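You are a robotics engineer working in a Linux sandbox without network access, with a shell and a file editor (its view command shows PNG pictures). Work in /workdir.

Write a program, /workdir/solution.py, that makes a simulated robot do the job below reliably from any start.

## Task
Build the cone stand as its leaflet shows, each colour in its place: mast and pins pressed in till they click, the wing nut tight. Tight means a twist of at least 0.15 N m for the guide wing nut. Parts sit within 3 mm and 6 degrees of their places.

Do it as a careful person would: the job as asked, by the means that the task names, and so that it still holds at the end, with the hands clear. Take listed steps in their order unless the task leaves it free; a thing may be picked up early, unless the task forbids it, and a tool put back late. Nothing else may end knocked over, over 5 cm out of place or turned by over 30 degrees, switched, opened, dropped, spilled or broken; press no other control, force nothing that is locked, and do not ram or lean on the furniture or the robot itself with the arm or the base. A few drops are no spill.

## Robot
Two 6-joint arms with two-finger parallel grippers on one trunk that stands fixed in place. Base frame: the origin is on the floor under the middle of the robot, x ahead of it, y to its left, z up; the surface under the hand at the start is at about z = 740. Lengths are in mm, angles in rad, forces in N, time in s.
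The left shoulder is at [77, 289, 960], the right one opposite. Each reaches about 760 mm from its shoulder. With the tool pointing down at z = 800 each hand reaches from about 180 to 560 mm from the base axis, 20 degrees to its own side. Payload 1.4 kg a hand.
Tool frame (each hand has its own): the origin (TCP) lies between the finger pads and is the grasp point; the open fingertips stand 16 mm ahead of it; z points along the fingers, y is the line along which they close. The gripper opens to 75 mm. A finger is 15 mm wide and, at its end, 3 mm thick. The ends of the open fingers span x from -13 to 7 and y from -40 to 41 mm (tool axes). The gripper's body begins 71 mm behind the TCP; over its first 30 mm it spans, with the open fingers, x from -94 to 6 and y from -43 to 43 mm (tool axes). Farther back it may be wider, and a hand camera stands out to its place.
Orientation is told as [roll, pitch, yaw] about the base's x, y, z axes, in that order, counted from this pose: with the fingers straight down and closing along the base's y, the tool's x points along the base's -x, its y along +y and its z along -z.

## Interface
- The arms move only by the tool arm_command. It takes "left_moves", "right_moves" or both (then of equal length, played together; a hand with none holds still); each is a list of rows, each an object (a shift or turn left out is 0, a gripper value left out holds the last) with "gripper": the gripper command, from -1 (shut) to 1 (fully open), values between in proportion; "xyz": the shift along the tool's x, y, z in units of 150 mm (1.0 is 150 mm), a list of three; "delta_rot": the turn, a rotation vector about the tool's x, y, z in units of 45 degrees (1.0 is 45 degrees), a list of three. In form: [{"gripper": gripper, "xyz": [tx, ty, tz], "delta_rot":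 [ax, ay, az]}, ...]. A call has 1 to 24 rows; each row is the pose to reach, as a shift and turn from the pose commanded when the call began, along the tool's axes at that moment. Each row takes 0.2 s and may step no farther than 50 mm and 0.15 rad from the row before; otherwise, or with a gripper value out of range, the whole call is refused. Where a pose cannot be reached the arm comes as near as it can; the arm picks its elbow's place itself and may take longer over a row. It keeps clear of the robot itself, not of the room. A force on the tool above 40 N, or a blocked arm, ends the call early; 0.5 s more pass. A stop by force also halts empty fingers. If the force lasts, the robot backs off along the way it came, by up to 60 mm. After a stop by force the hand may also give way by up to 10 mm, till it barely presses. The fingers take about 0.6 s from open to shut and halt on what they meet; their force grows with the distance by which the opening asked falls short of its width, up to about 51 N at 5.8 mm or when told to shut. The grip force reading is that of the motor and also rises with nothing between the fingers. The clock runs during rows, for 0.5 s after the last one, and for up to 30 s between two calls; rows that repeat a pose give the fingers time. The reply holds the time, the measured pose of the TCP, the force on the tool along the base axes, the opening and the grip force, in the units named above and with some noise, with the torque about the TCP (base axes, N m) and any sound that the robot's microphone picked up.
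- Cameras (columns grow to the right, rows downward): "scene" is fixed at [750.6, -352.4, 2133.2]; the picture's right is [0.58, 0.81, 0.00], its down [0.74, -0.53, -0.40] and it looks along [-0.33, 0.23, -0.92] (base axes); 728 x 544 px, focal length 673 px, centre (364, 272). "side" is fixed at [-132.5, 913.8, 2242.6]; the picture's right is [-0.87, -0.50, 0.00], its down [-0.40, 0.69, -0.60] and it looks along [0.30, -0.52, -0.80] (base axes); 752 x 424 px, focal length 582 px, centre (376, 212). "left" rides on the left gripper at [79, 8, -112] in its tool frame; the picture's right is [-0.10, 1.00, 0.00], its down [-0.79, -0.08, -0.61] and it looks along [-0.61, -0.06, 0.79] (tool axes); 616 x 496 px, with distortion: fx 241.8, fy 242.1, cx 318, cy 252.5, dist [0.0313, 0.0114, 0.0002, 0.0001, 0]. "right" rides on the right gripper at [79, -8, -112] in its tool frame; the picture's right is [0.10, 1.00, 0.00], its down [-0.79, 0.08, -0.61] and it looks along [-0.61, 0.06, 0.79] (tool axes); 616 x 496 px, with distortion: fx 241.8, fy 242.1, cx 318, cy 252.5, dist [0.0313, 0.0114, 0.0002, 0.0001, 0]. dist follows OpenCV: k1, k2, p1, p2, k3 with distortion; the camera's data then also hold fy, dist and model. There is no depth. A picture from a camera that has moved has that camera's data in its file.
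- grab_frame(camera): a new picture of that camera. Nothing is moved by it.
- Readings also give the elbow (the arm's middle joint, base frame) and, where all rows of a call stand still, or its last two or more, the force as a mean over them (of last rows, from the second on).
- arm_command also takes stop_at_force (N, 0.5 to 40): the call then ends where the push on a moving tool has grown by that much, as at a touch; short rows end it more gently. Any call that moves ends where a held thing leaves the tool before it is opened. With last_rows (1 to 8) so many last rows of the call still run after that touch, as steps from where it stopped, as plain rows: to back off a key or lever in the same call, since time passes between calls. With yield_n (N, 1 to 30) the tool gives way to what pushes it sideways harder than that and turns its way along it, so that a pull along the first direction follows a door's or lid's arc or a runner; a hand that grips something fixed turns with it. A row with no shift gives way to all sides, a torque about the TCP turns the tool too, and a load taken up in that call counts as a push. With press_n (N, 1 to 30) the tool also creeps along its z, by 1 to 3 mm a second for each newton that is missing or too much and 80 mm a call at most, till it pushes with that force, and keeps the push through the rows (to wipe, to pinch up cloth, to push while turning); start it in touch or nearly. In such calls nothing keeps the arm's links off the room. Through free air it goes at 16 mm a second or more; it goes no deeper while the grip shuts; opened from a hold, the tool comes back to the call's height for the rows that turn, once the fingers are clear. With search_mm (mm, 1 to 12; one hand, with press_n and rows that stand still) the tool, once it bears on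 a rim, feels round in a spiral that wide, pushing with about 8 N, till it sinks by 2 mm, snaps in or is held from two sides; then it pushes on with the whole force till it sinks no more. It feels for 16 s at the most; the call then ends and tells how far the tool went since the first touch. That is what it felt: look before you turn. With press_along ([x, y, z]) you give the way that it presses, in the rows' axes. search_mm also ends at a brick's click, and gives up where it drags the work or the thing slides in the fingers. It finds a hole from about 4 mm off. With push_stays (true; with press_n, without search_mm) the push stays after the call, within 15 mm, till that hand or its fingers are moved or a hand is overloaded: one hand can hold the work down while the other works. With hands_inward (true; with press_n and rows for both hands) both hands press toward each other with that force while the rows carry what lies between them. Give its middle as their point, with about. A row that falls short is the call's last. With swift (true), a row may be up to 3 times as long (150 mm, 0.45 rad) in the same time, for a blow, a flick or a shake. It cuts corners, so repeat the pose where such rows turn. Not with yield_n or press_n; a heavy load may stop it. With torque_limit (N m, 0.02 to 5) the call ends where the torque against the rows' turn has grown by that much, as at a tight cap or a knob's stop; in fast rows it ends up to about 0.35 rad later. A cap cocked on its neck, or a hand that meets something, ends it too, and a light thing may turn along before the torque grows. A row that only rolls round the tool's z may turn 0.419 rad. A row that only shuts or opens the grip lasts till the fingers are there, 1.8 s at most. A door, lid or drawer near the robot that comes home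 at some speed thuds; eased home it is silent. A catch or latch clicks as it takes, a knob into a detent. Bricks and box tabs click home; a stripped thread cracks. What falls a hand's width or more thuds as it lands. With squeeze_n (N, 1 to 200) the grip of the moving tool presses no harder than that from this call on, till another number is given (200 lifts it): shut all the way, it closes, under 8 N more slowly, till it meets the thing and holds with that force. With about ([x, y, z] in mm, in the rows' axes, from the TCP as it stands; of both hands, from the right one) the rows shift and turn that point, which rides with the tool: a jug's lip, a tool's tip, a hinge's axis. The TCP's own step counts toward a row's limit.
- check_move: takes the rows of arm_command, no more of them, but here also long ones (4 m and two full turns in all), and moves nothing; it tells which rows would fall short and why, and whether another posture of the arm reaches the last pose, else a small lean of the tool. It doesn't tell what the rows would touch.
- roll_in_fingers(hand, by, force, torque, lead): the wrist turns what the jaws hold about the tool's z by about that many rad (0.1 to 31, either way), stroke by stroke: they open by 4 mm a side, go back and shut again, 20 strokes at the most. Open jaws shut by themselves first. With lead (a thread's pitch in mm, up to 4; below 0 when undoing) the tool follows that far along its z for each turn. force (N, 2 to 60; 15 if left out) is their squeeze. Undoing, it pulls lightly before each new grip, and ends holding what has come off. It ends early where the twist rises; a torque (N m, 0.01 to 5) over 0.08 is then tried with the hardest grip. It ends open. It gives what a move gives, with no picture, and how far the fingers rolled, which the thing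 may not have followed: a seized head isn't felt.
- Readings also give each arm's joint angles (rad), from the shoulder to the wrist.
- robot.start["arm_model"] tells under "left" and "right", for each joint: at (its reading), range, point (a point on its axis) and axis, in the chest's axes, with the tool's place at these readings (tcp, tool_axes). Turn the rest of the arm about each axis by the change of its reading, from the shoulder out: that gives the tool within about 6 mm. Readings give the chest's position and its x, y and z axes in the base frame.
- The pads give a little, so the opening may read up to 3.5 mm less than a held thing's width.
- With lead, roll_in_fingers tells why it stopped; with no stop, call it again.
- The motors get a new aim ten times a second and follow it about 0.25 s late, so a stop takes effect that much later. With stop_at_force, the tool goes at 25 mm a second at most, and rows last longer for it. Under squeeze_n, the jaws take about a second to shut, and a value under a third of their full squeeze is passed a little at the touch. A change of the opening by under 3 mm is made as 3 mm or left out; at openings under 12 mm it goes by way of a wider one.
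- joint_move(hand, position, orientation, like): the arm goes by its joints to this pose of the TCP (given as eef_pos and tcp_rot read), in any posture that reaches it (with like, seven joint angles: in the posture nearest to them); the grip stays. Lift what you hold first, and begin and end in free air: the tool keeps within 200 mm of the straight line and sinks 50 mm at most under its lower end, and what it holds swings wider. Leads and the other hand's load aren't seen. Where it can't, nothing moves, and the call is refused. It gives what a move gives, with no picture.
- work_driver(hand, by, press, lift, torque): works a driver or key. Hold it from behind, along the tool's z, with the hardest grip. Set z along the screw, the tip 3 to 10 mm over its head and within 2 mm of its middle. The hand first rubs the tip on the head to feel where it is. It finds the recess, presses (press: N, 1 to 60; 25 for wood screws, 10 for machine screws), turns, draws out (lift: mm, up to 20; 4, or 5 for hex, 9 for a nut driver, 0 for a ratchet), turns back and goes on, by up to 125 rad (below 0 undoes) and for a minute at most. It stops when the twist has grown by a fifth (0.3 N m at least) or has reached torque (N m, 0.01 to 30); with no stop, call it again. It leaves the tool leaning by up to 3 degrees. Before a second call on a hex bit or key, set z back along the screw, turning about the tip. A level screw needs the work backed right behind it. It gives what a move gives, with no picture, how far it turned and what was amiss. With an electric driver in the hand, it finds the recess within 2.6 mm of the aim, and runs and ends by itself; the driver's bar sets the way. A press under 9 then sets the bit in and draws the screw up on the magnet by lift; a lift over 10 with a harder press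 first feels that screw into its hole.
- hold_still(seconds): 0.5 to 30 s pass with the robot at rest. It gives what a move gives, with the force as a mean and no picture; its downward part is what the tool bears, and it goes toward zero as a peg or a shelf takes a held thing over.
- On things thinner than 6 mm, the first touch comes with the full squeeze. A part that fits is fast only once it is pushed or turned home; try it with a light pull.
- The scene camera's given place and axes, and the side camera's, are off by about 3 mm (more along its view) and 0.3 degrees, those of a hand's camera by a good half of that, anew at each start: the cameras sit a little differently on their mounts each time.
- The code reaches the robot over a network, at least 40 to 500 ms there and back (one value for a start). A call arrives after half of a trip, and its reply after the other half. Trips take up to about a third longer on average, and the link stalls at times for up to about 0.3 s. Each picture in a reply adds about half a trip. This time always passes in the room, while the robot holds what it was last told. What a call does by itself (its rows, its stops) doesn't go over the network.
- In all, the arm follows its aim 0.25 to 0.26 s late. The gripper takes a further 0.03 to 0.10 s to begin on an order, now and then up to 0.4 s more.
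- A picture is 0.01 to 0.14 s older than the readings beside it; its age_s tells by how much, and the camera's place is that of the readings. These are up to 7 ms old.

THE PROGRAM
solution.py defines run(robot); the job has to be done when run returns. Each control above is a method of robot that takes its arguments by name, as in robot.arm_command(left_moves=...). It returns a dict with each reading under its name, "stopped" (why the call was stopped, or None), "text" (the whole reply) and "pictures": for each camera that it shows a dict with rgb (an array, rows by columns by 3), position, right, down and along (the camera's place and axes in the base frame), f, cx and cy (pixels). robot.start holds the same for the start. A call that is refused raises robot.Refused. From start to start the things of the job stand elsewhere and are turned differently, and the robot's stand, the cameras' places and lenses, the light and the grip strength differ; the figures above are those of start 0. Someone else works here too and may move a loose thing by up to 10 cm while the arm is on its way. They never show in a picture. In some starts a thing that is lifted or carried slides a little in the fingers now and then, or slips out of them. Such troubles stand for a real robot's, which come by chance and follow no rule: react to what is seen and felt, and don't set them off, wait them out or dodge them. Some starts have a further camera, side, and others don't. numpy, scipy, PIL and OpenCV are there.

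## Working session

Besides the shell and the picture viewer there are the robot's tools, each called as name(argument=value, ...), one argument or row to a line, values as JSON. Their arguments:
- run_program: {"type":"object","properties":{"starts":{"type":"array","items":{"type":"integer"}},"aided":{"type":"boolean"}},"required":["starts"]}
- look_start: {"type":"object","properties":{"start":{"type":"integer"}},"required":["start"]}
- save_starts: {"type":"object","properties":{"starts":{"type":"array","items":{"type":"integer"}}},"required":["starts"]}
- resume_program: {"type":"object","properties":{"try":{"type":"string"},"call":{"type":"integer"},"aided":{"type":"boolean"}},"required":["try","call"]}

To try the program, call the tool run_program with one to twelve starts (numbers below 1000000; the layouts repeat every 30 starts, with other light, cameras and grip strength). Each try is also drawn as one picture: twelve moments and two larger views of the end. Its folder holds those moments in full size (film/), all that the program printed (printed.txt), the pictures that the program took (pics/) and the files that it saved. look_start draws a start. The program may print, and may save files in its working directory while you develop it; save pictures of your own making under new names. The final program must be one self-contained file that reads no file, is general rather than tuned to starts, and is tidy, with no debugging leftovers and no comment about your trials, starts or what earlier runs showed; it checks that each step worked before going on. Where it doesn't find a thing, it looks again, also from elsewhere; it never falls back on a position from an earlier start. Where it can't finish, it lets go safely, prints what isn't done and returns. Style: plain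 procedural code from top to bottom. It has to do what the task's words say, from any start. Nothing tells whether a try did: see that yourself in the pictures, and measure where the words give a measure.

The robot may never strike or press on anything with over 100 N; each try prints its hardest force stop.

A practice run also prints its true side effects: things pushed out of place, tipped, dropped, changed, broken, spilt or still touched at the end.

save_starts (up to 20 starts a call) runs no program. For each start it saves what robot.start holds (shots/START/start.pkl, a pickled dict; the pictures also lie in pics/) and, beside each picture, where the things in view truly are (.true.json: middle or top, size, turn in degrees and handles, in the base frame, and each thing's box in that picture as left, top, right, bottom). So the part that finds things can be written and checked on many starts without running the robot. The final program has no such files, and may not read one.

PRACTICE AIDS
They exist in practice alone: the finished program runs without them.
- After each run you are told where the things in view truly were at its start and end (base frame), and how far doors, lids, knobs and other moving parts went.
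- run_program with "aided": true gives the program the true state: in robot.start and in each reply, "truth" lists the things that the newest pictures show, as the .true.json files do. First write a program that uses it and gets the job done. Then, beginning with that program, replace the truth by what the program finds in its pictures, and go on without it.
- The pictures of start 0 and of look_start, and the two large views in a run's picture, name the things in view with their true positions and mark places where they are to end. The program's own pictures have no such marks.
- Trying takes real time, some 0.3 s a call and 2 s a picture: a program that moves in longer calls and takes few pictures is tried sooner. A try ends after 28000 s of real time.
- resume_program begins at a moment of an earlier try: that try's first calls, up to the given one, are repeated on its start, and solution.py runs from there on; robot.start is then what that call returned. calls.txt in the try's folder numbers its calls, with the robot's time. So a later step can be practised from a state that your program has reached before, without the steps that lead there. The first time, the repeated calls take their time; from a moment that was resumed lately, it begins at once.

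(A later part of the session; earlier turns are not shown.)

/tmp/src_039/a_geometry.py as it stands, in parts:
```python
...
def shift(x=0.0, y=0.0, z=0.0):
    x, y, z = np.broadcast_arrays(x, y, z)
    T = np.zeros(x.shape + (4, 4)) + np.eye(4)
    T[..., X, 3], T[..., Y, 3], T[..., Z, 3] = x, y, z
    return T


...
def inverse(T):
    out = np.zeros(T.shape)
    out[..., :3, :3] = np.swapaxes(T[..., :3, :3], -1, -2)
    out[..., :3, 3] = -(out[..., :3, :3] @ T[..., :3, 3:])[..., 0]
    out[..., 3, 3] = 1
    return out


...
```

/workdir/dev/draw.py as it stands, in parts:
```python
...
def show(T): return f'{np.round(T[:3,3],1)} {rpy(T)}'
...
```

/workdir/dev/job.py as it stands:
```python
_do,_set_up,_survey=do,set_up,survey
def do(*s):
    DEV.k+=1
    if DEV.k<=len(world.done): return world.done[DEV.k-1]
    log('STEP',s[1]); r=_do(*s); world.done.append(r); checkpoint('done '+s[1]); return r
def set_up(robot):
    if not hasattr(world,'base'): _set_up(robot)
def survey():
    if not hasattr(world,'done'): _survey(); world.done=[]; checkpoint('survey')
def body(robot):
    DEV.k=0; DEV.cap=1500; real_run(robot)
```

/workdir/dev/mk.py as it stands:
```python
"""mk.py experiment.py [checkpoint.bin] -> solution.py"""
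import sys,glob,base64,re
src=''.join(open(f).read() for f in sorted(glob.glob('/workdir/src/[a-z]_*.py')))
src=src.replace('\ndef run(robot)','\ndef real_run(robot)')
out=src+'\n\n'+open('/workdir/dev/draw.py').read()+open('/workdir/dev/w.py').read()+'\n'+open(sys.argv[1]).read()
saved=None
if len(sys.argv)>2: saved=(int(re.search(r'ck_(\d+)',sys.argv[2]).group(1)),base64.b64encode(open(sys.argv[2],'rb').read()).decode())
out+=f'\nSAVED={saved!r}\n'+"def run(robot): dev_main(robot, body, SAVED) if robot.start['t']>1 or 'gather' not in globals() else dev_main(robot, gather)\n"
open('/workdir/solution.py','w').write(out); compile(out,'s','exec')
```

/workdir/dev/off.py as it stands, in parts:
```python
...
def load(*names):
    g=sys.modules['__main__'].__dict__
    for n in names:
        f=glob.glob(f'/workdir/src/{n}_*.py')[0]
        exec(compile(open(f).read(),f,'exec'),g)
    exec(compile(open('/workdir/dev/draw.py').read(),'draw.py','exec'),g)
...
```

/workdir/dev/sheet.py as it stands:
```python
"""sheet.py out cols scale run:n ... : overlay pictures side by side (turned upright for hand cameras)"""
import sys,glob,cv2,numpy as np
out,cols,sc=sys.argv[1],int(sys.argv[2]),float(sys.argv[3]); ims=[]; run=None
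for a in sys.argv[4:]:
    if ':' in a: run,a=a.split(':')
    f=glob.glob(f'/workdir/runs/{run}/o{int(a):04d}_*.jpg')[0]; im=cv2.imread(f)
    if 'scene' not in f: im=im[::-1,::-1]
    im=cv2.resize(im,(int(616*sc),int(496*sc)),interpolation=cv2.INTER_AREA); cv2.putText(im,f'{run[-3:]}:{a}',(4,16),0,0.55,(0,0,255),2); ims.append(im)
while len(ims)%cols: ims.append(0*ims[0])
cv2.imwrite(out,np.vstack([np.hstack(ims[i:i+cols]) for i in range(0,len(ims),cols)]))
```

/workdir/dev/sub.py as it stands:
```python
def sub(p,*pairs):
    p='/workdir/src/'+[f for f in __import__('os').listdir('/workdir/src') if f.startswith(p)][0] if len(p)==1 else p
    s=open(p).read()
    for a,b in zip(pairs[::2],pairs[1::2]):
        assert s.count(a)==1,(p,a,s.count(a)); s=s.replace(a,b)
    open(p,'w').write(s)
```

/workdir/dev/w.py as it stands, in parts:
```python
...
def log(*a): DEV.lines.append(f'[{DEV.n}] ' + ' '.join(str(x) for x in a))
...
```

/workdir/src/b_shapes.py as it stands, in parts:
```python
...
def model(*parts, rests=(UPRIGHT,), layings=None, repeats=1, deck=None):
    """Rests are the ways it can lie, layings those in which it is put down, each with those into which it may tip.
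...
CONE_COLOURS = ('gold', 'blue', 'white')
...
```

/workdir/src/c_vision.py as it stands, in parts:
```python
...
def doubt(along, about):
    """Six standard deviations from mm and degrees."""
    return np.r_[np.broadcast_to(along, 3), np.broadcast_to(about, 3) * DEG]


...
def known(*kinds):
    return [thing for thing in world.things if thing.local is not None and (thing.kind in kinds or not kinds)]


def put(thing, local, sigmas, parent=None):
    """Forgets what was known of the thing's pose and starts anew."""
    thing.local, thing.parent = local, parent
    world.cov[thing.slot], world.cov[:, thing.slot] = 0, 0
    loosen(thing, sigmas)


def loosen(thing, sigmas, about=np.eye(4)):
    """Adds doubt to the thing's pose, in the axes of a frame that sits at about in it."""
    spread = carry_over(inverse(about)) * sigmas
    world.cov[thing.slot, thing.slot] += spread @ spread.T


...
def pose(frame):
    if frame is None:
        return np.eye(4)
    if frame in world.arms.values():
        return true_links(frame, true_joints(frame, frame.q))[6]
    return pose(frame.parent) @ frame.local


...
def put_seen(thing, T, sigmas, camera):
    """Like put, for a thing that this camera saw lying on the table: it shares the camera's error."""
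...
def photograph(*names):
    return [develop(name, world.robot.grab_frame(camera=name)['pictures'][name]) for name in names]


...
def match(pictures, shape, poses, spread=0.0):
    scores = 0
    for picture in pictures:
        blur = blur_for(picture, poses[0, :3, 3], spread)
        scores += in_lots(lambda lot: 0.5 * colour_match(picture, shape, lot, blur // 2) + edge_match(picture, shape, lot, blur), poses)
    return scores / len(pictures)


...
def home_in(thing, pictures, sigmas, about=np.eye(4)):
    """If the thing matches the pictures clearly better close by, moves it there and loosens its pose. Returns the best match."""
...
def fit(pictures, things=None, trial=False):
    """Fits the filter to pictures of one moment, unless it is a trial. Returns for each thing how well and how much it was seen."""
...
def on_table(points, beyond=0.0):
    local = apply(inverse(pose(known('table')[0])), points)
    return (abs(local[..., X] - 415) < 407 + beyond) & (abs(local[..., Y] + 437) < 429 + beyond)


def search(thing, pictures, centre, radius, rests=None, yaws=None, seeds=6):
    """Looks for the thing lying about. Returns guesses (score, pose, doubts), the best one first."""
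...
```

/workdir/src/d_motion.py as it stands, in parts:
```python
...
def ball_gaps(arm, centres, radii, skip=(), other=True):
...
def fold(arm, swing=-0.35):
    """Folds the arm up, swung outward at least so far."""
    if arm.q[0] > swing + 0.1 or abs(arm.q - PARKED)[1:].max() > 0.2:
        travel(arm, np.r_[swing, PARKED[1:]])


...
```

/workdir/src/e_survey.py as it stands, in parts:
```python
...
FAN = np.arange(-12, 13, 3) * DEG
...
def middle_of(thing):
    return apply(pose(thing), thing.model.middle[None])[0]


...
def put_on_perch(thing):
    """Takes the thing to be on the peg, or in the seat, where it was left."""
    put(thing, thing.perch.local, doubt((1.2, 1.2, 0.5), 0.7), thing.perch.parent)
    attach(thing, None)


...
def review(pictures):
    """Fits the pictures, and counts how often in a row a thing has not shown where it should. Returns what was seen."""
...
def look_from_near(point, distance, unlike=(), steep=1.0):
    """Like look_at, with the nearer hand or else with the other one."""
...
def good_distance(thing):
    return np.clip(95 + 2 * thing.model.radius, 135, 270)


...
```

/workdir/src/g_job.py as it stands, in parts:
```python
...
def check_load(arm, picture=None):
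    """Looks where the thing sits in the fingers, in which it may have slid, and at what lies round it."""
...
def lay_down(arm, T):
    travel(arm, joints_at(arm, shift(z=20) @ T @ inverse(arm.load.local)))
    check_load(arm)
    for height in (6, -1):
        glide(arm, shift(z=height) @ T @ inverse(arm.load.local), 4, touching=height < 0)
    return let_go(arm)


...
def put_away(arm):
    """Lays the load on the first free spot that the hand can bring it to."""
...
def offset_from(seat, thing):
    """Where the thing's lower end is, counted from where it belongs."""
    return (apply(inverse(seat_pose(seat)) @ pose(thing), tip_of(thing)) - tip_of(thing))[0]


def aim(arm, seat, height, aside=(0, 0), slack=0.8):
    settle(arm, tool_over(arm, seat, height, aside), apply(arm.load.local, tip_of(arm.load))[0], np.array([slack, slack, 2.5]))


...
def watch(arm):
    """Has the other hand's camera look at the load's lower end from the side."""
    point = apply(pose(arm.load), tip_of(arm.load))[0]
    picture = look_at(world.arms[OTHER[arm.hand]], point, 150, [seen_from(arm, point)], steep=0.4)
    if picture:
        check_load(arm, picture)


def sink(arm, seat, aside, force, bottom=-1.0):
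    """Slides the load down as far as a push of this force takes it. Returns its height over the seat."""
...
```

```bash
cd /workdir; grep -h "CONFIRM washer" runs/03[6-9]*/log.txt runs/044*/log.txt | cut -c1-130; grep -n "^def " src/c_vision.py | tr '\n' ' '; sed -n '/^def search/,$p' src/c_vision.py
```

```text
[696] CONFIRM washer 0.73/31 -0.37 [-0.2 -0.7 -1.6] [-1.7  1.5  0.4] [0.7  0.4  0.58 1.39 1.57 1.75]
[703] CONFIRM washer 0.86/32 0.47 [-0.6 -0.4  1.4] [ 0.7 -0.7 -0.6] [0.67 0.37 0.42 1.42 1.56 1.75]
[884] CONFIRM washer 0.82/35 0.42 [-0.  -0.2 -0.5] [-0.1 -1.5 -0. ] [0.6  0.29 0.76 1.29 1.39 1.5 ]
[777] CONFIRM washer 0.82/38 0.37 [-0.4 -0.3  0.4] [ 0.6 -1.3  0. ] [0.69 0.31 0.67 1.55 1.6  1.75]
[1060] CONFIRM washer 0.86/40 0.40 [ 0.3 -0.5 -0.8] [ 0.4 -1.7 -1. ] [0.68 0.28 0.85 1.57 1.6  1.75]
[783] CONFIRM washer 0.76/29 -0.18 [ 0.1 -0.1 -1.7] [ 0.3  0.9 -1.3] [0.68 0.44 0.36 1.41 1.57 1.75]
[757] CONFIRM washer 0.83/35 0.28 [ 0.3 -0.   0.6] [-0.1 -0.3 -0.7] [0.69 0.29 0.54 1.52 1.58 1.75]
[781] CONFIRM washer 0.87/42 0.59 [0.1 0.1 0.2] [ 0.5 -2.   0.8] [0.68 0.27 0.84 1.57 1.59 1.75]
[834] CONFIRM washer 0.73/33 0.22 [ 0.1 -1.1 -1.6] [-0.1 -0.2  0.7] [0.7  0.35 0.37 1.41 1.57 1.75]
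[886] CONFIRM washer 0.48/36 -0.96 [0.2 2.  0.2] [-0.9  2.7 -0.2] [0.69 0.37 0.83 1.63 1.6  1.75]
[888] CONFIRM washer 0.00/0 -0.96 [ 0.1  0.4 -4. ] [ 0.2 -1.4 -0.4] [0.7  0.7  4.66 1.75 1.75 1.75]
[890] CONFIRM washer 0.00/0 -0.96 [-0.  -0.5 -3.5] [ 0.3 -2.5 -0.4] [0.7  0.7  4.66 1.75 1.75 1.75]
[1029] CONFIRM washer 0.83/40 0.19 [-0.2 -0.1  0.6] [-1.1 -1.1 -1.4] [0.69 0.27 0.71 1.54 1.58 1.75]
[970] CONFIRM washer 0.53/35 -0.02 [0.4 0.4 6.4] [-2.4  0.1  0.2] [0.54 0.57 0.4  1.57 1.56 1.75]
[972] CONFIRM washer 0.52/49 0.03 [0.3 0.2 2.6] [-1.8 -0.8 -0.3] [0.6  0.42 0.65 1.5  1.5  1.75]
[974] CONFIRM washer 0.59/53 -0.12 [0.7 0.5 2.5] [ 0.  -0.5 -0. ] [0.58 0.43 0.61 1.49 1.49 1.75]
10:def doubt(along, about): 15:def reserve(sigmas): 22:def add_frame(local, sigmas, parent=None, **fields): 28:def add_thing(kind, local=None, sigmas=np.zeros(6), parent=None): 35:def known(*kinds): 39:def put(thing, local, sigmas, parent=None): 46:def loosen(thing, sigmas, about=np.eye(4)): 52:def error_terms(arm, q): 57:def true_joints(arm, q): 61:def readings_for(arm, joints): 67:def true_links(arm, joints): 71:def joints_at(arm, T): 76:def pose(frame): 84:def sway(frame): 99:def correct(change): 107:def tie(thing, rows): 113:def attach(thing, parent, alike=np.eye(4)): 120:def assume(thing, other, local, sigmas, about=np.eye(4)): 130:def put_seen(thing, T, sigmas, camera): 141:def note_joints(arm, q): 154:def note(reply): 170:def given_pose(data): 177:def set_up(robot): 219:def project(picture, points): 227:def read_at(image, pixels): 232:def in_sight(picture, points, pixels): 237:def hidden_by(thing, eyes, points, shrink): 252:def robot_balls(arm): 259:def robot_depth(picture): 273:def tints(rgb): 278:def balance(picture): 299:def develop(name, data): 314:def photograph(*names): 318:def oddness(picture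): 329:def likeness(picture, colour, blur=0): 347:def grain(picture, blur=0): 359:def outline(shape, eye, stride=1): 378:def in_lots(function, poses): 383:def colour_match(picture, shape, poses, blur=0, most=60): 402:def edge_match(picture, shape, poses, blur=0): 417:def mark_taken(picture, things): 435:def blur_for(picture, place, spread): 441:def match(pictures, shape, poses, spread=0.0): 449:def climb(score, spread, rounds=6, count=120): 461:def root(cov): 466:def nudge(rows, step): 471:def aim_roughly(picture): 491:def home_in(thing, pictures, sigmas, about=np.eye(4)): 511:def edge_peaks(picture, pixels, normals, reach): 528:def trace(sight): 542:def sights_of(picture, things): 569:def sight_floor(sight): 584:def fit(pictures, things=None, trial=False): 639:def floor_under(points, without=None): 650:def laid_down(thing, poses): 657:def on_table(points, beyond=0.0): 662:def search(thing, pictures, centre, radius, rests=None, yaws=None, seeds=6): 704:def mismatch(shape, A, B): 709:def settle_guess(thing, pictures, T, rest, height, pitch): def search(thing, pictures, centre, radius, rests=None, yaws=None, seeds=6):
    """Looks for the thing lying about. Returns guesses (score, pose, doubts), the best one first."""
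    shape = thing.model
    centred = shift(*-shape.middle)
    pitch = float(np.clip(shape.radius / 9, 3, 12)) if thing.kind not in ('mast', 'guide', 'rack', 'pin') else 5.0
    x, y = np.meshgrid(*[np.arange(-r, r + 1, pitch) for r in np.broadcast_to(radius, 2)])
    places = np.c_[x.ravel(), y.ravel(), 0 * x.ravel()] + (*centre[:2], 0)
    fixture = shape.deck or thing.kind in ROUGH
    places = places if fixture else places[on_table(places, 30 * (pictures[-1].name != 'scene'))]
    places[:, Z] = TABLE if fixture else floor_under(places, thing)
    for picture in pictures:
        mark_taken(picture, [other for other in known() if other is not thing and other.kind not in ('table', 'neighbours')
                             and not (other.kind == 'rack' and thing.kind in ('mast', 'guide'))])
    found = []
    for rest in (shape.rests if rests is None else rests) if len(places) else ():
        period = 2 * np.pi / (1 if abs(rest[Z, Z]) < 0.999 else shape.repeats or 1e9)
        turns = np.arange(0, period, np.clip(1.3 * pitch / shape.radius, 3 * DEG, 20 * DEG)) if yaws is None else yaws
        lying = shift(z=-apply(rest @ centred, shape.skin)[:, Z].min() - 30 * (thing.kind == 'table')) @ rest @ centred
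        height = (lying @ np.r_[shape.middle, 1])[Z]
        fits = 0
        for picture in pictures:
            points = apply(inverse(picture.pose), places + (0, 0, height))
            pixels = project(picture, points)
            size = int(np.clip(0.3 * shape.radius * picture.lens.f[0] / np.abs(points[:, Z]).mean(), 2, 12))
            hints = cv2.dilate(likeness(picture, next(iter(shape.paint)), 1) * ~picture.taken, np.ones((size, size)))
            fits = fits + read_at(hints, pixels) * in_sight(picture, points, pixels)
        likely = places if fixture else places[fits > 0.4 * fits.max()]
        likely = likely[world.random.permutation(len(likely))[:6000]]
        for yaw in turns if len(likely) else ():
            poses = shift(*likely.T) @ turn(Z, yaw) @ lying
            scores = in_lots(lambda lot: sum(colour_match(picture, shape, lot, blur_for(picture, likely[0], pitch / 2), 24)
                                             for picture in pictures), poses)
            poses = poses[np.argsort(-scores)[:30 + 8000 // len(turns)]]
            scores = match(pictures, shape, poses, pitch / 2)
            found += [(scores[i], poses[i].copy(), rest, height) for i in np.argsort(-scores)[:3 + 40 // len(turns)]]
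    chosen = []
    for _, T, rest, height in sorted(found, key=lambda entry: -entry[0]):
        if len(chosen) < seeds and all(mismatch(shape, T, other) > 0.35 * min(shape.radius, 60) for other, _, _ in chosen):
            chosen.append((T, rest, height))
    return sorted((settle_guess(thing, pictures, *guess, pitch) for guess in chosen), key=lambda entry: -entry[0])


def mismatch(shape, A, B):
    """How far apart two poses of a shape are."""
    return np.linalg.norm(apply(A, shape.skin[::5]) - apply(B, shape.skin[::5]), axis=1).mean()


def settle_guess(thing, pictures, T, rest, height, pitch):
    """Refines a guess. A thing may lean where it lies at the edge of a deck."""
    shape = thing.model
    middle = shift(*apply(T, shape.middle[None])[0])
    around = floor_under(apply(T, shape.skin[None] + 4 * round_about(4)[:, None]), thing)
    leans = np.ptp(around) > 0 and not shape.deck and thing.kind not in ('mast', *ROUGH)
    spread = doubt((0.7 * pitch, 0.7 * pitch, 0), (10 * leans, 10 * leans, np.clip(50 * pitch / shape.radius, 2, 12)))

    def poses(steps):
        return laid_down(thing, middle @ step_pose(steps) @ inverse(middle) @ T)

    def score(steps, scale):
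        tried = poses(steps)
        centres = apply(tried, shape.middle[None])[:, 0]
        propped = np.maximum(centres[:, Z] - height - floor_under(centres, thing), 0) * leans
        unusual = 0.1 * (rest is not shape.rests[0] and thing.kind != 'nut')
        return match(pictures, shape, tried, 0.7 * pitch * scale) - unusual - 0.005 * propped - 0.08 * np.hypot(steps[:, 3], steps[:, 4])

    step, best = climb(score, np.diag(spread), rounds=12 if leans else 6)
    tilted = np.hypot(step[3], step[4]) > 5 * DEG
    step[3:5] *= tilted
    T = poses(step[None])[0]
    lean = 6 if tilted else 3 if leans or thing.kind == 'nut' else 0.15
    sigmas = doubt((2, 2, 0.1 + lean / 4), (lean, lean, np.clip(150 / shape.radius, 1, 6)))
    return best, T, np.concatenate([np.sqrt(T[:3, :3].T ** 2 @ half ** 2) for half in (sigmas[:3], sigmas[3:])])
```

```bash
cd /workdir; cat dev/lg.sh; ls -d runs/044*; cat dev/x44.py
```

```text
#!/bin/bash
# lg.sh run a b [exclude]
awk -F'[][]' -v a=$2 -v b=$3 '$2>=a && $2<=b' /workdir/runs/$1/log.txt | grep -v "CHECKP\|PRINT${4:+\\|$4}" | sed 's/  */ /g; s/ t [0-9.]* / /; s/ M \[[^]]*\]//; s/\[[^][]* [^][]* [^][]* [^][]* [^][]* [^][]*\]$//' | cut -c1-${W:-130}
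runs/044_start11
runs/044_start23
runs/044_start26
runs/044_start28
runs/044_start3
runs/044_start9
class Abort(BaseException): pass
_hover,_command=hover,command
def command(*a,**k):
    if DEV.n>DEV.limit: raise Abort()
    return _command(*a,**k)
def hover(arm,seat):
    if not DEV.drop: return _hover(arm,seat)
    DEV.drop=False; make_way(arm)
    goal=joints_at(arm,tool_over(arm,seat,HANDLING[seat.kind].entry+16))
    corners=route(arm,goal) or route(arm,goal,7)
    rows=np.vstack([between(arm,a,b,36,0.11) for a,b in zip([true_joints(arm,arm.q)]+corners,corners)])
    play(arm,rows[:1+int(len(rows)*0.8*DEV.rng.random()**1.5)],far=True)
    log('DROP',seat.kind,middle_of(arm.load))
    load,arm.load=arm.load,None; set_grip(arm,arm.width+16); set_grip(arm,HANDLING[seat.kind].pinch); arm.load=load
    return _hover(arm,seat)
def nut_only(seat):
    seat.turns = dict.fromkeys(SIDE, spins(36))
    seat.moves = [shift(z=8), shift(z=21), turn(Z, -20 * DEG) @ shift(z=5), turn(Z, -40 * DEG) @ shift(z=5)]
    arm=take(seat); hover(arm,seat); x=put_away(arm); x.built=True; return x
def one(step,kind,parent,*xyz,drop=True):
    if parent is None: return None
    DEV.drop=drop; n=DEV.n; DEV.limit=n+230; log('STEP',kind)
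    try: r=do(step,kind,parent,*xyz)
    except (Trouble,Abort): r=None
    DEV.limit=1e9; log('RESULT',kind,r is not None,DEV.n-n); checkpoint('done '+kind); world.slip=None
    if r is None:
        for a in world.arms.values():
            if a.load:
                try: put_away(a)
                except Trouble: a.load and let_go(a)
        for x in world.things:
            if x.kind==kind and not x.built: x.misses=0
    return r
_print=print
def print(*a): log('PRINT',*a)
def body(robot):
    DEV.cap=1500; DEV.limit=1e9; DEV.rng=np.random.default_rng(int(abs(robot.start['left_eef_pos'][0])*10))
    set_up(robot); survey(); checkpoint('survey'); base=world.base
    one(nut_only,'nut',base,75,0,240,drop=False)
    i=int(DEV.rng.integers(3))
    pin=one(press_in,'pin',base,0,PIN_PLACES[i],20) or one(press_in,'pin',base,0,PIN_PLACES[i],20,drop=False)
    for kind,h in (('dish',8),('pad',11),('holder',24)):
        if not (one(slip_on,kind,pin,0,0,h) or one(slip_on,kind,pin,0,0,h,drop=False)): pin=None
    one(set_cone,CONE_COLOURS[i],pin,0,0,17)
    mast=one(press_in,'mast',base,75,0,11)
    one(slide_collar,'collar',mast,0,0,34)
    if one(slip_on,'guide',mast,0,0,MAST_LENGTH): one(slip_on,'washer',mast,0,0,MAST_LENGTH+12)
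    for a in world.arms.values(): fold(a)
```

```bash
cd /workdir; cp -r src old/src_044; cat > /tmp/e1.py <<'EOF'
import sys; sys.path.insert(0,'/workdir/dev')
from sub import sub
sub('e',
'''def find(thing, pictures, centre, radius, **options):''','''def find(thing, pictures, centre, radius, well=0.4, **options):''',
'''if fits > 0.4 or thing.model.deck]''','''if fits > well or thing.model.deck]''',
'''def relocate(fixture):
    """Moves the base, board or rack, with what stands on it, to where a picture from above shows it clearly better."""
    scene, now = photograph('scene'), pose(fixture)
    guesses = search(fixture, scene, middle_of(fixture), 110, yaws=np.arctan2(now[Y, X], now[X, X]) + 2 * FAN)
    fixture.misses = 0
    log('RELOCATE', fixture.kind, guesses[0][0], match(scene, fixture.model, now[None]))
    if guesses[0][0] > match(scene, fixture.model, now[None])[0] + 0.1:
        put_seen(fixture, *guesses[0][1:], scene[0].camera)
        fit(scene, [fixture])
        for thing in known():
            if thing.perch and thing.perch.parent is fixture:
                put_on_perch(thing)
''','''def relocate(thing):
    """Moves a large thing, with what stands on it, to where a picture from above shows it clearly better."""
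    scene, now = photograph('scene'), pose(thing)
    yaws = np.arctan2(now[Y, X], now[X, X]) + 2 * FAN if thing.model.deck else None
    guesses = search(thing, scene, middle_of(thing), 110, thing.model.rests[:1], yaws)
    thing.misses *= not thing.model.deck
    log('RELOCATE', thing.kind, guesses and guesses[0][0], match(scene, thing.model, now[None]))
    if guesses and guesses[0][0] > max(match(scene, thing.model, now[None])[0] + 0.1, 0 if thing.model.deck else 0.55):
        put_seen(thing, *guesses[0][1:], scene[0].camera)
        fit(scene, [thing])
        for other in known():
            if other.perch and other.perch.parent is thing:
                put_on_perch(other)
''',
'''        if thing.model.deck and thing.misses > 1:
            relocate(thing)
''','''        if thing.misses > 1 if thing.model.deck else thing.kind in CONE_COLOURS and not thing.built and quality < 0.3:
            relocate(thing)
''',
'''def look_closely(thing, unlike=()):
    """Fits the thing's pose to a close picture from aslant. Returns that picture if the thing shows well in it."""
    picture = look_from_near(middle_of(thing), good_distance(thing), unlike, steep=0.8)
    if not picture:
        return None
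    fit([picture], [other for other in known() if other is not thing])
    home_in(thing, [picture], doubt(1.2, min(8, 200 / thing.model.radius)), shift(*thing.model.middle))
    quality, amount = fit([picture], [thing]).get(thing, (0, 0))
    return picture if quality > (0.6 if thing.kind == 'nut' else 0.5) and amount > 35 else None
''','''def look_closely(thing, unlike=()):
    """Fits the thing's pose to a close picture from aslant. Returns that picture, and whether the thing shows well in it."""
    picture = look_from_near(middle_of(thing), good_distance(thing), unlike, steep=0.8)
    if not picture:
        return None, False
    fit([picture], [other for other in known() if other is not thing])
    home_in(thing, [picture], doubt(1.2, min(8, 200 / thing.model.radius)), shift(*thing.model.middle))
    quality, amount = fit([picture], [thing]).get(thing, (0, 0))
    return picture, quality > 0.6 and amount > 50 if thing.kind == 'nut' else quality > 0.5 and amount > 35
''',
'''    above = look_from_near(point, max(good_distance(thing) + 15, 2.2 * radius), steep=0.85 if thing.model.middle[Z] > 20 else 1)
    if above:
        review([above])
    if above and find(thing, [above], point, radius, seeds=10):
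        loosen(thing, doubt(0.5, min(5, 120 / thing.model.radius)), shift(*thing.model.middle))
        if look_closely(thing, [above.direction]):
            return True
    thing.local = None
''','''    picture = look_from_near(point, max(good_distance(thing) + 15, 2.2 * radius), steep=0.85 if thing.model.middle[Z] > 20 else 1)
    if picture:
        review([picture])
    for well in (0.4, 0.62):
        if not (picture and find(thing, [picture], point, radius, well, seeds=10)):
            break
        loosen(thing, doubt(0.5, min(5, 120 / thing.model.radius)), shift(*thing.model.middle))
        point, radius = middle_of(thing), 30
        picture, there = look_closely(thing, [picture.direction])
        if there:
            return True
    thing.local = None
''',
'''        picture = look_closely(thing)
        if picture and look_closely(thing, [picture.direction]):
''','''        picture, there = look_closely(thing)
        if there and look_closely(thing, [picture.direction])[1]:
''',
'''seeds=12) and look_closely(thing):''','''seeds=12) and look_closely(thing)[1]:''')
EOF
python3 /tmp/e1.py; grep -n "look_closely" src/*.py | cut -c1-120; W=150 dev/lg.sh 044_start23 495 720 "off\|arm_command\|grab_frame\|picture" | head -70
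```

```text
src/e_survey.py:127:def look_closely(thing, unlike=()):
src/e_survey.py:149:        picture, there = look_closely(thing, [picture.direction])
src/e_survey.py:164:        picture, there = look_closely(thing)
src/e_survey.py:165:        if there and look_closely(thing, [picture.direction])[1]:
src/e_survey.py:175:    if thing.kind in LOOSE and find(thing, scene, *area, seeds=12) and look_closely(thing)[1]:
[495] l 10 [300.9, -24.6, 811.2] F [-0.2, 1.0, -2.2] w 9.2 53.5
[496] fit left mast:0.89/64
[496] in hand [-0.3 0.2 -1.9] [0. 0. 0.4] 
[497] l 8 [426.3, -56.0, 872.2] F [5.6, -6.3, -1.1] w 9.2 54.5
[497] DROP mast [420.05 -34.73 855.82]
[498] l 1 [425.6, -56.6, 871.3] F [1.4, -2.4, -0.1] w 26.2 0.2
[499] l 1 [425.6, -56.6, 871.3] F [-0.5, -0.1, -0.1] w 0.0 38.9
[500] l 17 [586.7, 6.7, 950.7] F [0.1, -1.5, 1.3] w 0.0 39.1
[500] TROUBLE the mast has left the fingers 
[501] l 1 [586.9, 6.9, 950.0] F [-0.2, 0.1, 1.3] w 18.1 0.1
[502] l 7 [546.2, 1.8, 954.4] F [3.9, -2.4, -1.4] w 18.1 0.2
[503] fit scene 
[503] HUNT mast
[504] l 20 [531.3, 58.3, 1011.7] F [-3.9, 1.1, -2.8] w 18.1 0.0
[505] fit left base:0.89/183 boar:0.84/168 hold:0.86/32 pin:0.84/78 pad:0.89/135
[505] home mast 0.11 gain 0.16 
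[505] fit left mast:0.35/184
[506] l 15 [411.2, 485.0, 1115.4] F [5.3, 2.2, 4.2] w 18.1 0.1
[507] l 15 [102.1, 556.9, 1138.5] F [0.6, 1.8, 4.2] w 18.1 0.1
[508] r 11 [105.5, -559.7, 1140.5] F [1.6, 0.7, -1.3] w 44.7 0.1
[509] fit scene 
[510] r 16 [367.9, -455.3, 1045.4] F [-4.5, 2.4, -5.7] w 44.7 0.1
[511] r 16 [419.7, -135.5, 927.5] F [-5.2, -1.9, -0.8] w 44.7 0.1
[512] fit right blue:0.53/63
[512] fit right mast:0.82/109
[513] r 16 [360.8, -81.9, 910.2] F [2.9, 1.0, 1.0] w 44.7 0.0
[514] r 16 [375.4, -7.7, 881.6] F [-2.7, -2.8, 0.1] w 44.7 0.0
[515] fit right base:0.85/267 boar:0.89/167 rack:0.77/346 guid:0.88/282 dish:0.91/37 gold:0.83/83 coll:0.81/63 pin:0.84/17 pad:0.89/120 pad:0.83/37 pa
[515] home mast 0.87 gain 0.20 
[515] fit right mast:0.63/159
[516] r 9 [487.6, -232.8, 803.1] F [0.2, 0.3, 1.4] w 44.7 0.0
[517] fit right mast:0.38/20
[518] r 15 [311.8, -390.8, 1142.3] F [2.0, 0.2, 2.7] w 44.7 0.0
[519] l 19 [393.7, 405.6, 1071.0] F [0.7, 0.9, 3.4] w 18.1 0.0
[520] l 18 [385.5, 94.4, 800.6] F [0.8, -1.0, 1.5] w 18.1 0.1
[521] fit left mast:0.23/60
[521] ENDS 0.19@24 0.21@-21
[522] l 2 [374.5, 113.7, 801.0] F [3.4, -2.0, -1.6] w 18.1 0.1
[523] fit left mast:0.83/27
[524] l 17 [301.8, 393.3, 1136.8] F [1.5, -1.5, 1.0] w 18.1 0.0
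[525] r 20 [435.2, -105.0, 817.6] F [-3.2, -2.1, 2.0] w 44.7 0.1
[526] fit right mast:0.65/115 dish:0.42/41
[526] ENDS 0.34@1 0.35@0
[527] r 2 [441.9, -104.6, 813.0] F [-6.3, -2.0, 0.1] w 44.7 0.0
[528] fit right mast:0.78/61 dish:0.43/36
[529] r 20 [310.8, -391.3, 1143.6] F [1.4, -0.2, 2.3] w 44.7 0.1
[530] l 12 [415.8, 192.8, 990.6] F [-1.7, 1.5, -0.4] w 18.1 0.0
[531] l 11 [327.8, 5.7, 807.1] F [-3.1, 3.5, 0.8] w 18.1 0.0
[532] fit left mast:0.59/153
[532] ENDS 0.38@0 0.44@-35
[532] PLAN mast right 50 2.5 [402.7 -39.3 766.8] [-173.9 -3.3 116.6]
[533] l 12 [419.0, 237.7, 1020.6] F [3.0, -1.4, -0.2] w 18.1 0.0
[534] l 11 [301.9, 389.4, 1137.7] F [1.7, -1.1, 2.0] w 18.1 0.0
[535] r 18 [399.6, -38.9, 810.2] F [-2.8, -2.1, 0.2] w 27.6 0.1
[536] fit right mast:0.70/111
[536] moved [ 0.1 0.1 -0.1] [ 0.3 0.2 -0.1] 
[537] r 4 [404.6, -38.3, 784.5] F [0.6, 0.1, 2.1] w 27.6 0.1
[538] fit right mast:0.68/107
[538] moved [0. 0.2 0.1] [ 0.5 0.4 -0.2] 
[539] r 3 [401.5, -40.1, 771.8] F [0.7, 0.3, 1.3] w 27.6 0.0
[540] r 2 [397.8, -42.1, 766.5] F [-4.1, -2.1, 1.0] w 27.6 0.0
[541] r 2 [401.9, -40.2, 768.9] F [0.2, 0.5, -0.8] w 27.6 0.0
[542] r 1 {'squeeze_n': 200} [401.9, -40.2, 768.9] F [0.1, 0.9, -0.7] w 9.2 54.1
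[543] r 10 [401.2, -41.5, 811.6] F [-0.8, 0.2, -2.7] w 9.2 53.9
[544] fit right mast:0.74/70
[544] in hand [-0.9 0. -0.9] [ 0. -0.7 0.8] 
[545] r 18 [522.7, 14.5, 939.7] F [6.0, 4.5, -0.5] w 9.2 54.1
[546] r 17 [575.7, 5.3, 936.6] F [-0.3, 0.3, 0.9] w 9.2 53.6
[547] fit right mast:0.77/62
[547] in hand [-1. -0.1 -1.2] [-0. -0.5 0.7] 
```

```bash
cd /workdir; W=150 dev/lg.sh 044_start26 420 535 "off\|arm_command\|grab_frame\|picture" | grep -i "STEP\|PLAN\|TROUBLE\|HUNT\|DROP\|ENDS\|STOP\|RESULT"; echo; W=150 dev/lg.sh 044_start3 500 715 | grep "STEP\|PLAN\|TROUBLE\|HUNT\|DROP\|ENDS\|STOP\|RESULT\|in hand"; echo;  W=150 dev/lg.sh 044_start28 700 900 | grep "STEP\|PLAN\|TROUBLE\|HUNT\|DROP\|ENDS\|STOP\|RESULT\|in hand"
```

```text
[422] TROUBLE the mast has left the fingers 
[425] HUNT mast
[442] ENDS 0.46@0 0.29@0
[442] PLAN mast right 25 3.2 [ 616.3 -152.3 760.5] [161. 3.3 133.3]
[451] STOP [ 397.7 -374. 753. ] [ 90. 0. 120.]
[467] ENDS 0.31@-7 0.20@-68
[472] ENDS 0.08@-3 0.11@-58
[476] ENDS 0.11@-69 0.14@70
[476] TROUBLE no way to take the mast to its place 
[477] HUNT mast
[490] HUNT mast
[502] ENDS 0.22@-6 0.19@-70
[506] ENDS 0.46@3 0.24@-25
[506] TROUBLE no way to take the mast to its place 
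[511] ENDS 0.27@1 0.18@-66
[511] TROUBLE no way to take the mast to its place 
[516] ENDS 0.29@1 0.18@-63
[516] TROUBLE no way to take the mast to its place 
[521] ENDS 0.28@0 0.19@-59
[521] TROUBLE no way to take the mast to its place 
[526] ENDS 0.27@1 0.19@-57
[526] TROUBLE no way to take the mast to its place 
[531] ENDS 0.28@0 0.19@-70
[531] TROUBLE no way to take the mast to its place 
[531] RESULT mast False 131

[502] TROUBLE the mast has left the fingers 
[505] HUNT mast
[527] HUNT mast
[548] ENDS 0.39@12 0.30@-12
[556] ENDS 0.43@0 0.31@0
[556] PLAN mast right 1 4.2 [246.1 -22.3 765.3] [ 171.7 24.1 -127.6]
[566] TROUBLE the mast was missed by the fingers 
[567] HUNT mast
[587] HUNT guide
[613] ENDS 0.25@-30 0.24@3
[619] ENDS 0.49@-10 0.39@10
[627] ENDS 0.24@-64 0.23@0
[627] PLAN mast left 9 1.8 [278.7 33.9 771.3] [-179.7 -10.7 59. ]
[637] in hand [-1.4 0.2 0.7] [-0. -0.2 0.2] 
[640] in hand [ 1.6 -0.2 2.2] [0.6 6.5 0.7] 
[645] in hand [ 1. -0.4 2. ] [0.6 7.2 0.6] 
[656] in hand [ 1. -0.4 2.2] [0.6 7. 0.7] 
[656] TROUBLE the mast has given way in the fingers 
[658] in hand [ 1.7 -0.6 0.9] [ 1.3 10.1 0.6] 
[661] in hand [ 3.6 -0.5 -0.8] [ 2.6 11.5 1. ] 
[674] in hand [ 2.9 -0. -0.7] [ 2.8 19.5 2. ] 
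[674] TROUBLE the mast has given way in the fingers 
[674] STOP [247.7 194. 745. ] [90. 0. 60.]
[677] in hand [ 3.1 -0.1 -0.1] [ 2.7 18.3 1.7] 
[687] HUNT pad
[695] HUNT mast
[707] ENDS 0.50@1 0.20@-70
[707] PLAN mast left 8 2.5 [379.1 114.1 756.8] [-178.5 -18. 144. ]
[712] RESULT mast False 231

[705] TROUBLE the guide has not come to rest in its place 
[706] HUNT guide
[720] HUNT guide
[729] PLAN guide right 17 2.0 [395.2 -42.5 766.7] [-179.6 54.9 178.4]
[738] in hand [-0.5 -0. -0.1] [-0.2 0. 0.1] 
[740] in hand [ 4.4 -0.2 20.5] [-0.3 7.6 -0.1] 
[742] in hand [ 4.8 -0.1 19.8] [-0.4 7.7 -0.1] 
[756] TROUBLE the guide has not come to rest in its place 
[757] HUNT guide
[771] HUNT guide
[780] PLAN guide left 5 2.6 [314.8 -5.4 764. ] [-172.5 -7.3 5.5]
[792] in hand [-1.1 -0. 1.5] [0.2 0.7 0.2] 
[792] STOP [441.2 243. 740. ] [ 0. 0. 30.]
[793] TROUBLE the guide has left the fingers 
[794] HUNT guide
[804] PLAN guide left 85 2.6 [349.8 2.7 764.5] [-176.8 -10.1 15.4]
[815] in hand [-0.3 0. -0.2] [0.6 0.5 0.1] 
[815] STOP [441.2 243. 740. ] [ 0. 0. 30.]
[819] in hand [-0.5 0.1 -0.2] [0.7 0.7 0.1] 
[829] PLAN guide left 55 3.5 [401.3 228.9 754.6] [-179.8 48.3 -149.4]
[832] TROUBLE the guide is not where it was 
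[833] HUNT guide
[841] PLAN guide left 16 2.5 [435.7 236.2 757.6] [ 179.9 54. -149.6]
[844] TROUBLE the guide is not where it was 
[845] HUNT guide
[852] PLAN guide right 55 4.0 [408.3 219.9 754.7] [ 179.9 49.4 -149.7]
[866] TROUBLE the hand does not get to the guide 
[867] PLAN guide right 94 3.9 [394.9 213.4 755.6] [ 179.9 44.4 -150. ]
[875] in hand [-0.4 0. -0.8] [-0. -5.8 0.2] 
[875] STOP [441.2 243. 740. ] [ 0. 0. 30.]
[877] in hand [-0.4 0.1 -1. ] [-0. -5.7 0.2] 
[889] PLAN guide left 16 3.8 [443.9 245.7 757.2] [-178.3 53.8 -149.9]
[892] TROUBLE the guide is not where it was 
[892] RESULT guide False 210
```

```bash
cd /workdir; W=150 dev/lg.sh 044_start23 547 715 | grep "STEP\|PLAN\|TROUBLE\|HUNT\|DROP\|ENDS\|STOP\|RESULT\|in hand"; python3 dev/sheet.py /tmp/s.png 3 0.85 044_start23:521 044_start23:526 044_start23:532 044_start26:467 044_start26:506 044_start26:511 044_start3:613 044_start3:619 044_start3:627
```

```text
[547] in hand [-1. -0.1 -1.2] [-0. -0.5 0.7] 
[549] in hand [-0.8 -0.1 -1.3] [-0. 0.1 0.6] 
[566] TROUBLE the mast is not where it was 
[567] HUNT mast
[584] HUNT mast
[677] TROUBLE no mast is to be seen 
[678] HUNT mast
[711] RESULT mast False 232
```

View /tmp/s.png

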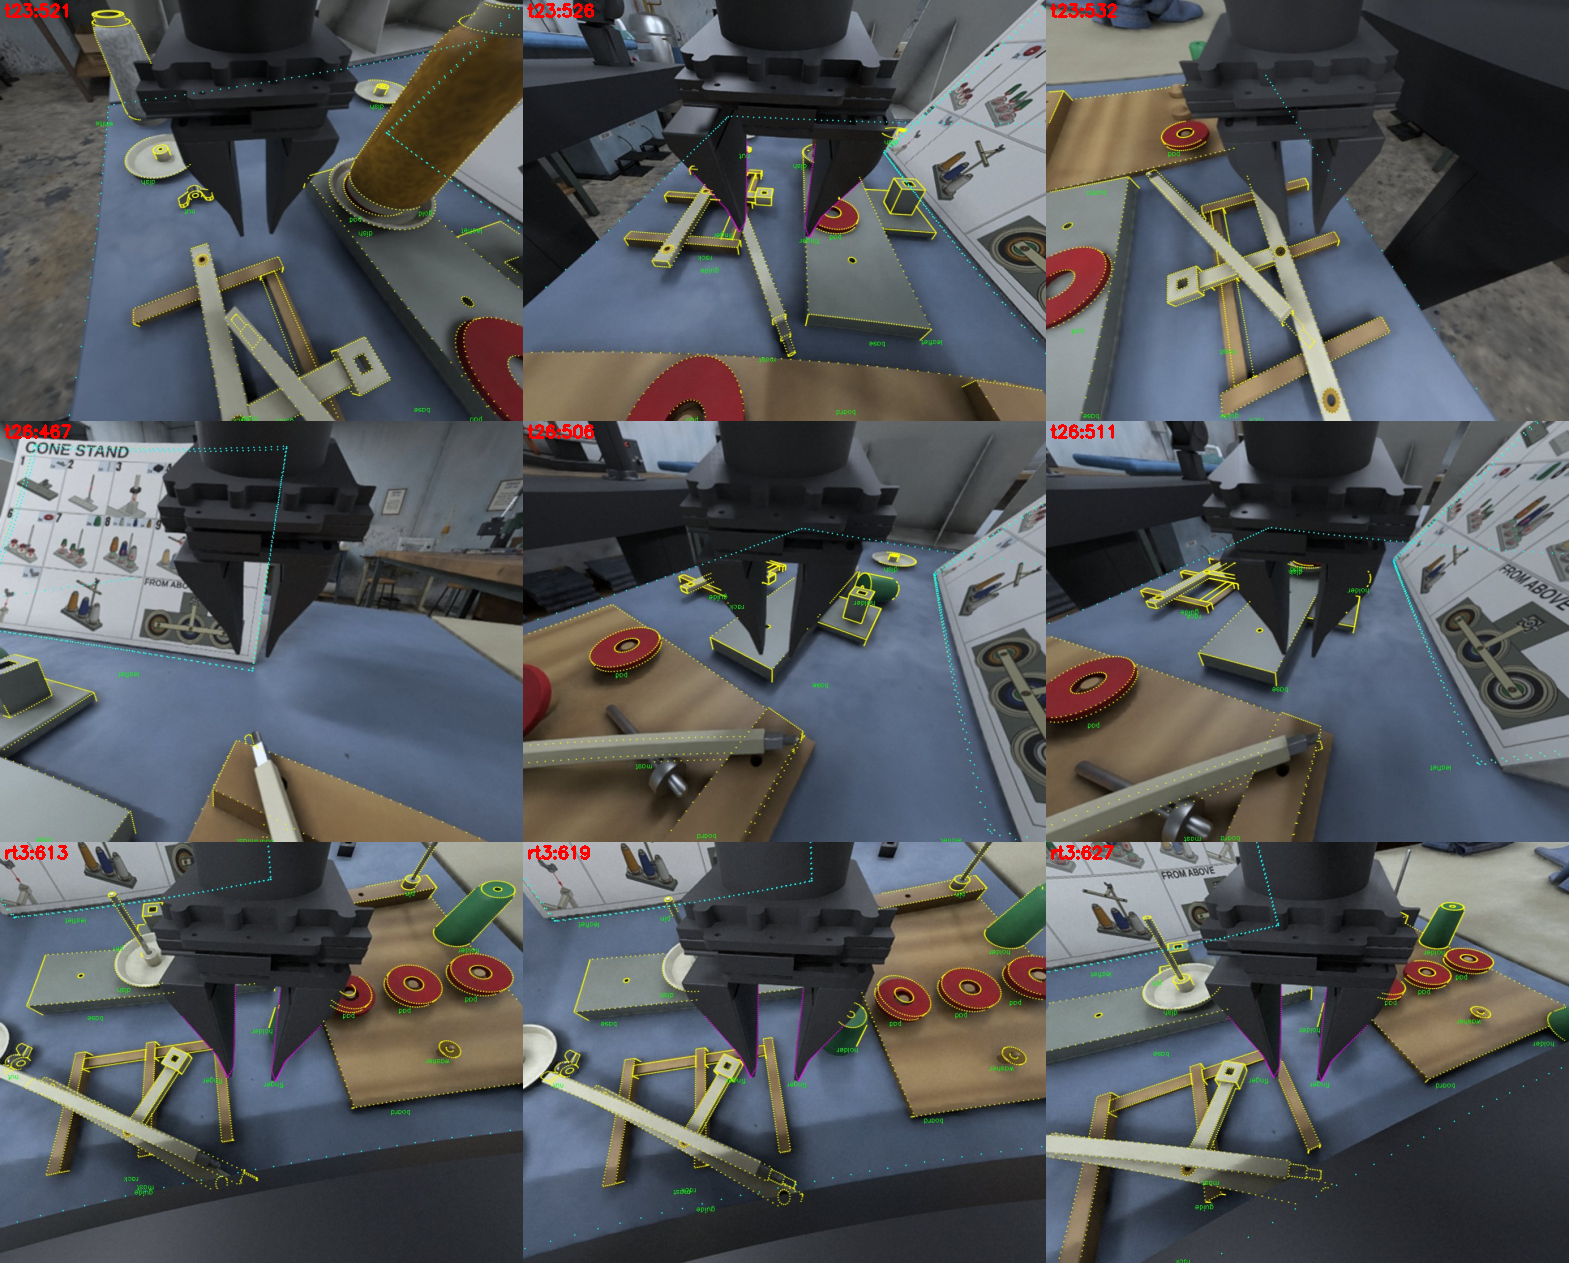

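```bash
cd /workdir; cat > /tmp/e2.py <<'EOF'
import sys; sys.path.insert(0,'/workdir/dev')
from sub import sub
sub('f',
'''            if ball_gaps(None, skin[None], 0.0, (thing, *known('table', 'board')), other=False)[0] > 12 and on_table(skin).all():
''','''            beside = ball_gaps(None, skin[None], 0.0, (thing, *known('table', 'board')), other=False)[0]
            above = ball_gaps(None, skin[None] + (0, 0, 13), 0.0, (thing,), other=False)[0]
            if beside > 12 and above > 9 and on_table(skin).all():
''')
sub('g',
'''    for _ in range(4):
        if not any(arm.load''','''    for count in range(4):
        if not any(arm.load''',
'''        if not hold:
            break
        log('STOP', show(T))
        thing = lay_down(arm, T @ hold.turn)
''','''        if not hold and count % 2 == 0:
            judge_anew(arm)
            continue
        log('STOP', hold and show(T))
        thing = lay_down(arm, T @ hold.turn) if hold else put_away(arm)
''',
'''def take(seat):''','''def judge_anew(arm):
    """Forgets how the load seemed to sit in the fingers, and looks at it again with the cameras of both hands."""
    log('ANEW', show(arm.load.local @ inverse(arm.nominal)))
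    put(arm.load, arm.nominal, doubt(1, 1), arm.tool)
    fold(arm)
    check_load(arm)
    watch(arm)


def take(seat):''',
'''    droop = arm.droop
    height = sink''','''    droop, miss = arm.droop, np.zeros(2)
    height = sink''',
'''        aim(arm, seat, offset_from(seat, arm.load)[Z], aside, 0.6)
        height = sink(arm, seat, aside, force, bottom)
''','''        aim(arm, seat, offset_from(seat, arm.load)[Z], aside - miss, 0.6)
        height = sink(arm, seat, aside - miss, force, bottom)
        miss = np.clip(0.9 * miss + 0.3 * (offset_from(seat, arm.load)[:2] - aside), -3, 3)
''',
'''Where it catches, it is lifted a little and tried again close by."""''',
'''Where it catches, it is lifted a little and tried again close by,
    allowing for how far it has landed from the aim so far."""')
EOF
python3 /tmp/e2.py; W=170 dev/lg.sh 044_start9 105 150 | grep "STEP\|PLAN\|TROUBLE\|HUNT\|DROP\|ENDS\|STOP\|RESULT\|in hand\|load\|fit"; grep -n "no good grip" runs/044_start9/log.txt | head -2; cat dev/mock2.py | head -50; cat /tmp/cks.txt
```

```text
[110] TROUBLE the hand does not get to the pin 
[111] fit scene pin:0.14/38 pin:0.85/26
[111] PLAN pin right 19 1.0 [ 536.8 -351.8 806.6] [-179.9 20.2 -179.8]
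[113] fit right pin:0.86/136
[115] fit right pin:0.87/144
[120] fit right pin:0.81/101
[120] in hand [-0.8 -0. -0.8] [ 0. -0.3 -0. ] 
[123] fit right pin:0.53/48 pin:0.81/100
[123] in hand [-1.1 -0. -0.9] [ 0. 0.2 -0. ] 
[128] fit right pin:0.84/97
[128] in hand [-1.3 0. -0.9] [ 0.1 0.6 -0.1] 
169:[95] PRINT pin: no good grip on the pin
170:[95] TROUBLE no good grip on the pin 
"""kinematic mock of the whole job on surveyed worlds: mock2.py ck.bin ..."""
import sys; sys.path.insert(0,'/workdir/dev'); import rp, time, traceback
DEV.shots=False
M=Record(t=0,ev=[],worst=40)
def checkpoint(name=''): pass
def play(arm,joints,opening=None,touching=False,**o):
    if opening is not None: arm.opening=opening
    if not arm.load and len(joints)<30:
        g=hand_gaps(arm,true_links(arm,joints[-1:])[6]@arm.tool.local,arm.opening).min()
        if g<-1.5: M.ev.append('gap%.0f'%g)
    arm.q=readings_for(arm,joints[-1]); M.t+=0.2*len(joints)+0.9; return {'stopped':None,'text':''}
def push(arm,force,drop=0): world.clicks+=force>15; M.t+=1.5; return {'stopped':None,'text':''}
def set_grip(arm,opening,rows=1,**o): arm.opening=opening or arm.width; M.t+=2
def photograph(*n): M.t+=1; return [Record()]
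def review(p): return set(known())
def fit(p,things=None,trial=False): return {t:(1,100) for t in known()}
def home_in(*a): pass
def aim_roughly(p): pass
def match_ends(*a): pass
def mark_taken(*a): pass
def colour_match(*a): return [1]
def examine(thing,point,radius):
    M.ev.append('STOP')
    if not look_from_near(point,150): M.ev.append('nolook')
    return True
def hunt(thing,everywhere): return False
def guide_skew(p): return 0
def screw_on(seat):
    nut=next(x for x in world.things if x.kind=='nut'); put(nut,seat.local,np.zeros(6),seat.parent)
    a,p,y=plan_strokes(nut,seat); M.ev.append('strokes%d'%len(y)); straighten(seat); return nut
def check_mast(m): pass
def find_load(*a): pass
_pick=pick_up
def pick_up(hold): M.ev.append(f'{hold.thing.kind[:3]}:{hold.arm.hand[0]}{hold.grip}/{hold.cost:.1f}' if os.environ.get('V') or hold.cost>1.8 or hold.thing.kind=='mast' else ''); _pick(hold)
import builtins
def print(*a,**k): M.ev.append('['+' '.join(map(str,a))+']')
_do=do
def do(*s):
    try: return _do(*s)
    except Trouble as e:
        print('FAIL',e); th=next(x for x in world.things if x.kind==s[1] and not x.built); put(th,shift(*s[3:]),np.zeros(6),s[2]); th.built=True
        for a in world.arms.values(): a.load=None
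        return th
for path in sys.argv[1:]:
    ck0(path); world.variety=0; world.clicks=0; world.slip=None; world.shyness=0; M.ev=[]; M.t=0; t0=time.time()
    for x in world.things: x.last_seen=None; x.perch=None; x.misses=0; x.caught=False
    for a in world.arms.values(): a.grip_point=np.zeros(3); a.droop=np.zeros(6)
    build()
    builtins.print(path.split('/')[-2],'cpu %.0f robot %.0f'%(time.time()-t0,M.t),' '.join(e for i,e in enumerate(M.ev) if e and e not in M.ev[max(0,i-1):i]),flush=True)
/workdir/runs/039_start101/ck_0017.bin
/workdir/runs/039_start102/ck_0019.bin
/workdir/runs/039_start103/ck_0018.bin
/workdir/runs/039_start105/ck_0022.bin
/workdir/runs/039_start106/ck_0018.bin
/workdir/runs/039_start109/ck_0019.bin
/workdir/runs/039_start111/ck_0018.bin
/workdir/runs/039_start114/ck_0019.bin
/workdir/runs/039_start117/ck_0020.bin
/workdir/runs/039_start119/ck_0018.bin
/workdir/runs/039_start94/ck_0020.bin
/workdir/runs/039_start99/ck_0019.bin  File "/tmp/e2.py", line 43
    '''Where it catches, it is lifted a little and tried again close by,
    ^
SyntaxError: unterminated triple-quoted string literal (detected at line 44)
```

```bash
cd /workdir; sed -i "s/so far.\"\"\"')\$/so far.\"\"\"''')/" /tmp/e2.py; python3 /tmp/e2.py; python3 dev/mk.py dev/job.py; cat dev/par.sh; time dev/par.sh dev/mock2.py $(cat /tmp/cks.txt)
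```

```text
#!/bin/bash
# par.sh script file... : two at a time
s=$1; shift; export OMP_NUM_THREADS=1; printf '%s\n' "$@" | xargs -P2 -n1 python3 $s 2>&1 | cut -c1-600
039_start102 cpu 16 robot 930 mas:r62/2.3 strokes19
039_start101 cpu 22 robot 980 mas:l9/2.5 gui:l49/2.5 gap-2 gap-3 strokes19
039_start103 cpu 26 robot 1012 mas:l9/1.5 STOP strokes19
039_start105 cpu 24 robot 1007 mas:l64/2.6 gui:l23/2.1 STOP gap-2 strokes19
039_start106 cpu 22 robot 963 mas:l32/1.3 strokes19
039_start109 cpu 21 robot 970 mas:l9/1.4 strokes19
039_start111 cpu 17 robot 942 mas:r50/1.8 strokes19
039_start114 cpu 54 robot 1157 mas:r57/1.4 STOP col:r12/3.1 STOP STOP STOP gap-2 strokes19
039_start117 cpu 56 robot 931 mas:l0/4.0 [mast: there is no place to lay the mast down] [FAIL the mast is not in its place] gui:r89/2.5 strokes19
039_start119 cpu 23 robot 914 mas:r57/1.4 [dish: no way to take the dish to its place] [FAIL the dish is not in its place] strokes19
039_start94 cpu 19 robot 948 mas:r44/2.2 dis:r17/2.3 strokes19
039_start99 cpu 28 robot 1028 mas:l50/1.3 STOP gui:r15/2.0 strokes19
real	2m55.090s
user	5m27.883s
sys	0m1.598s
```

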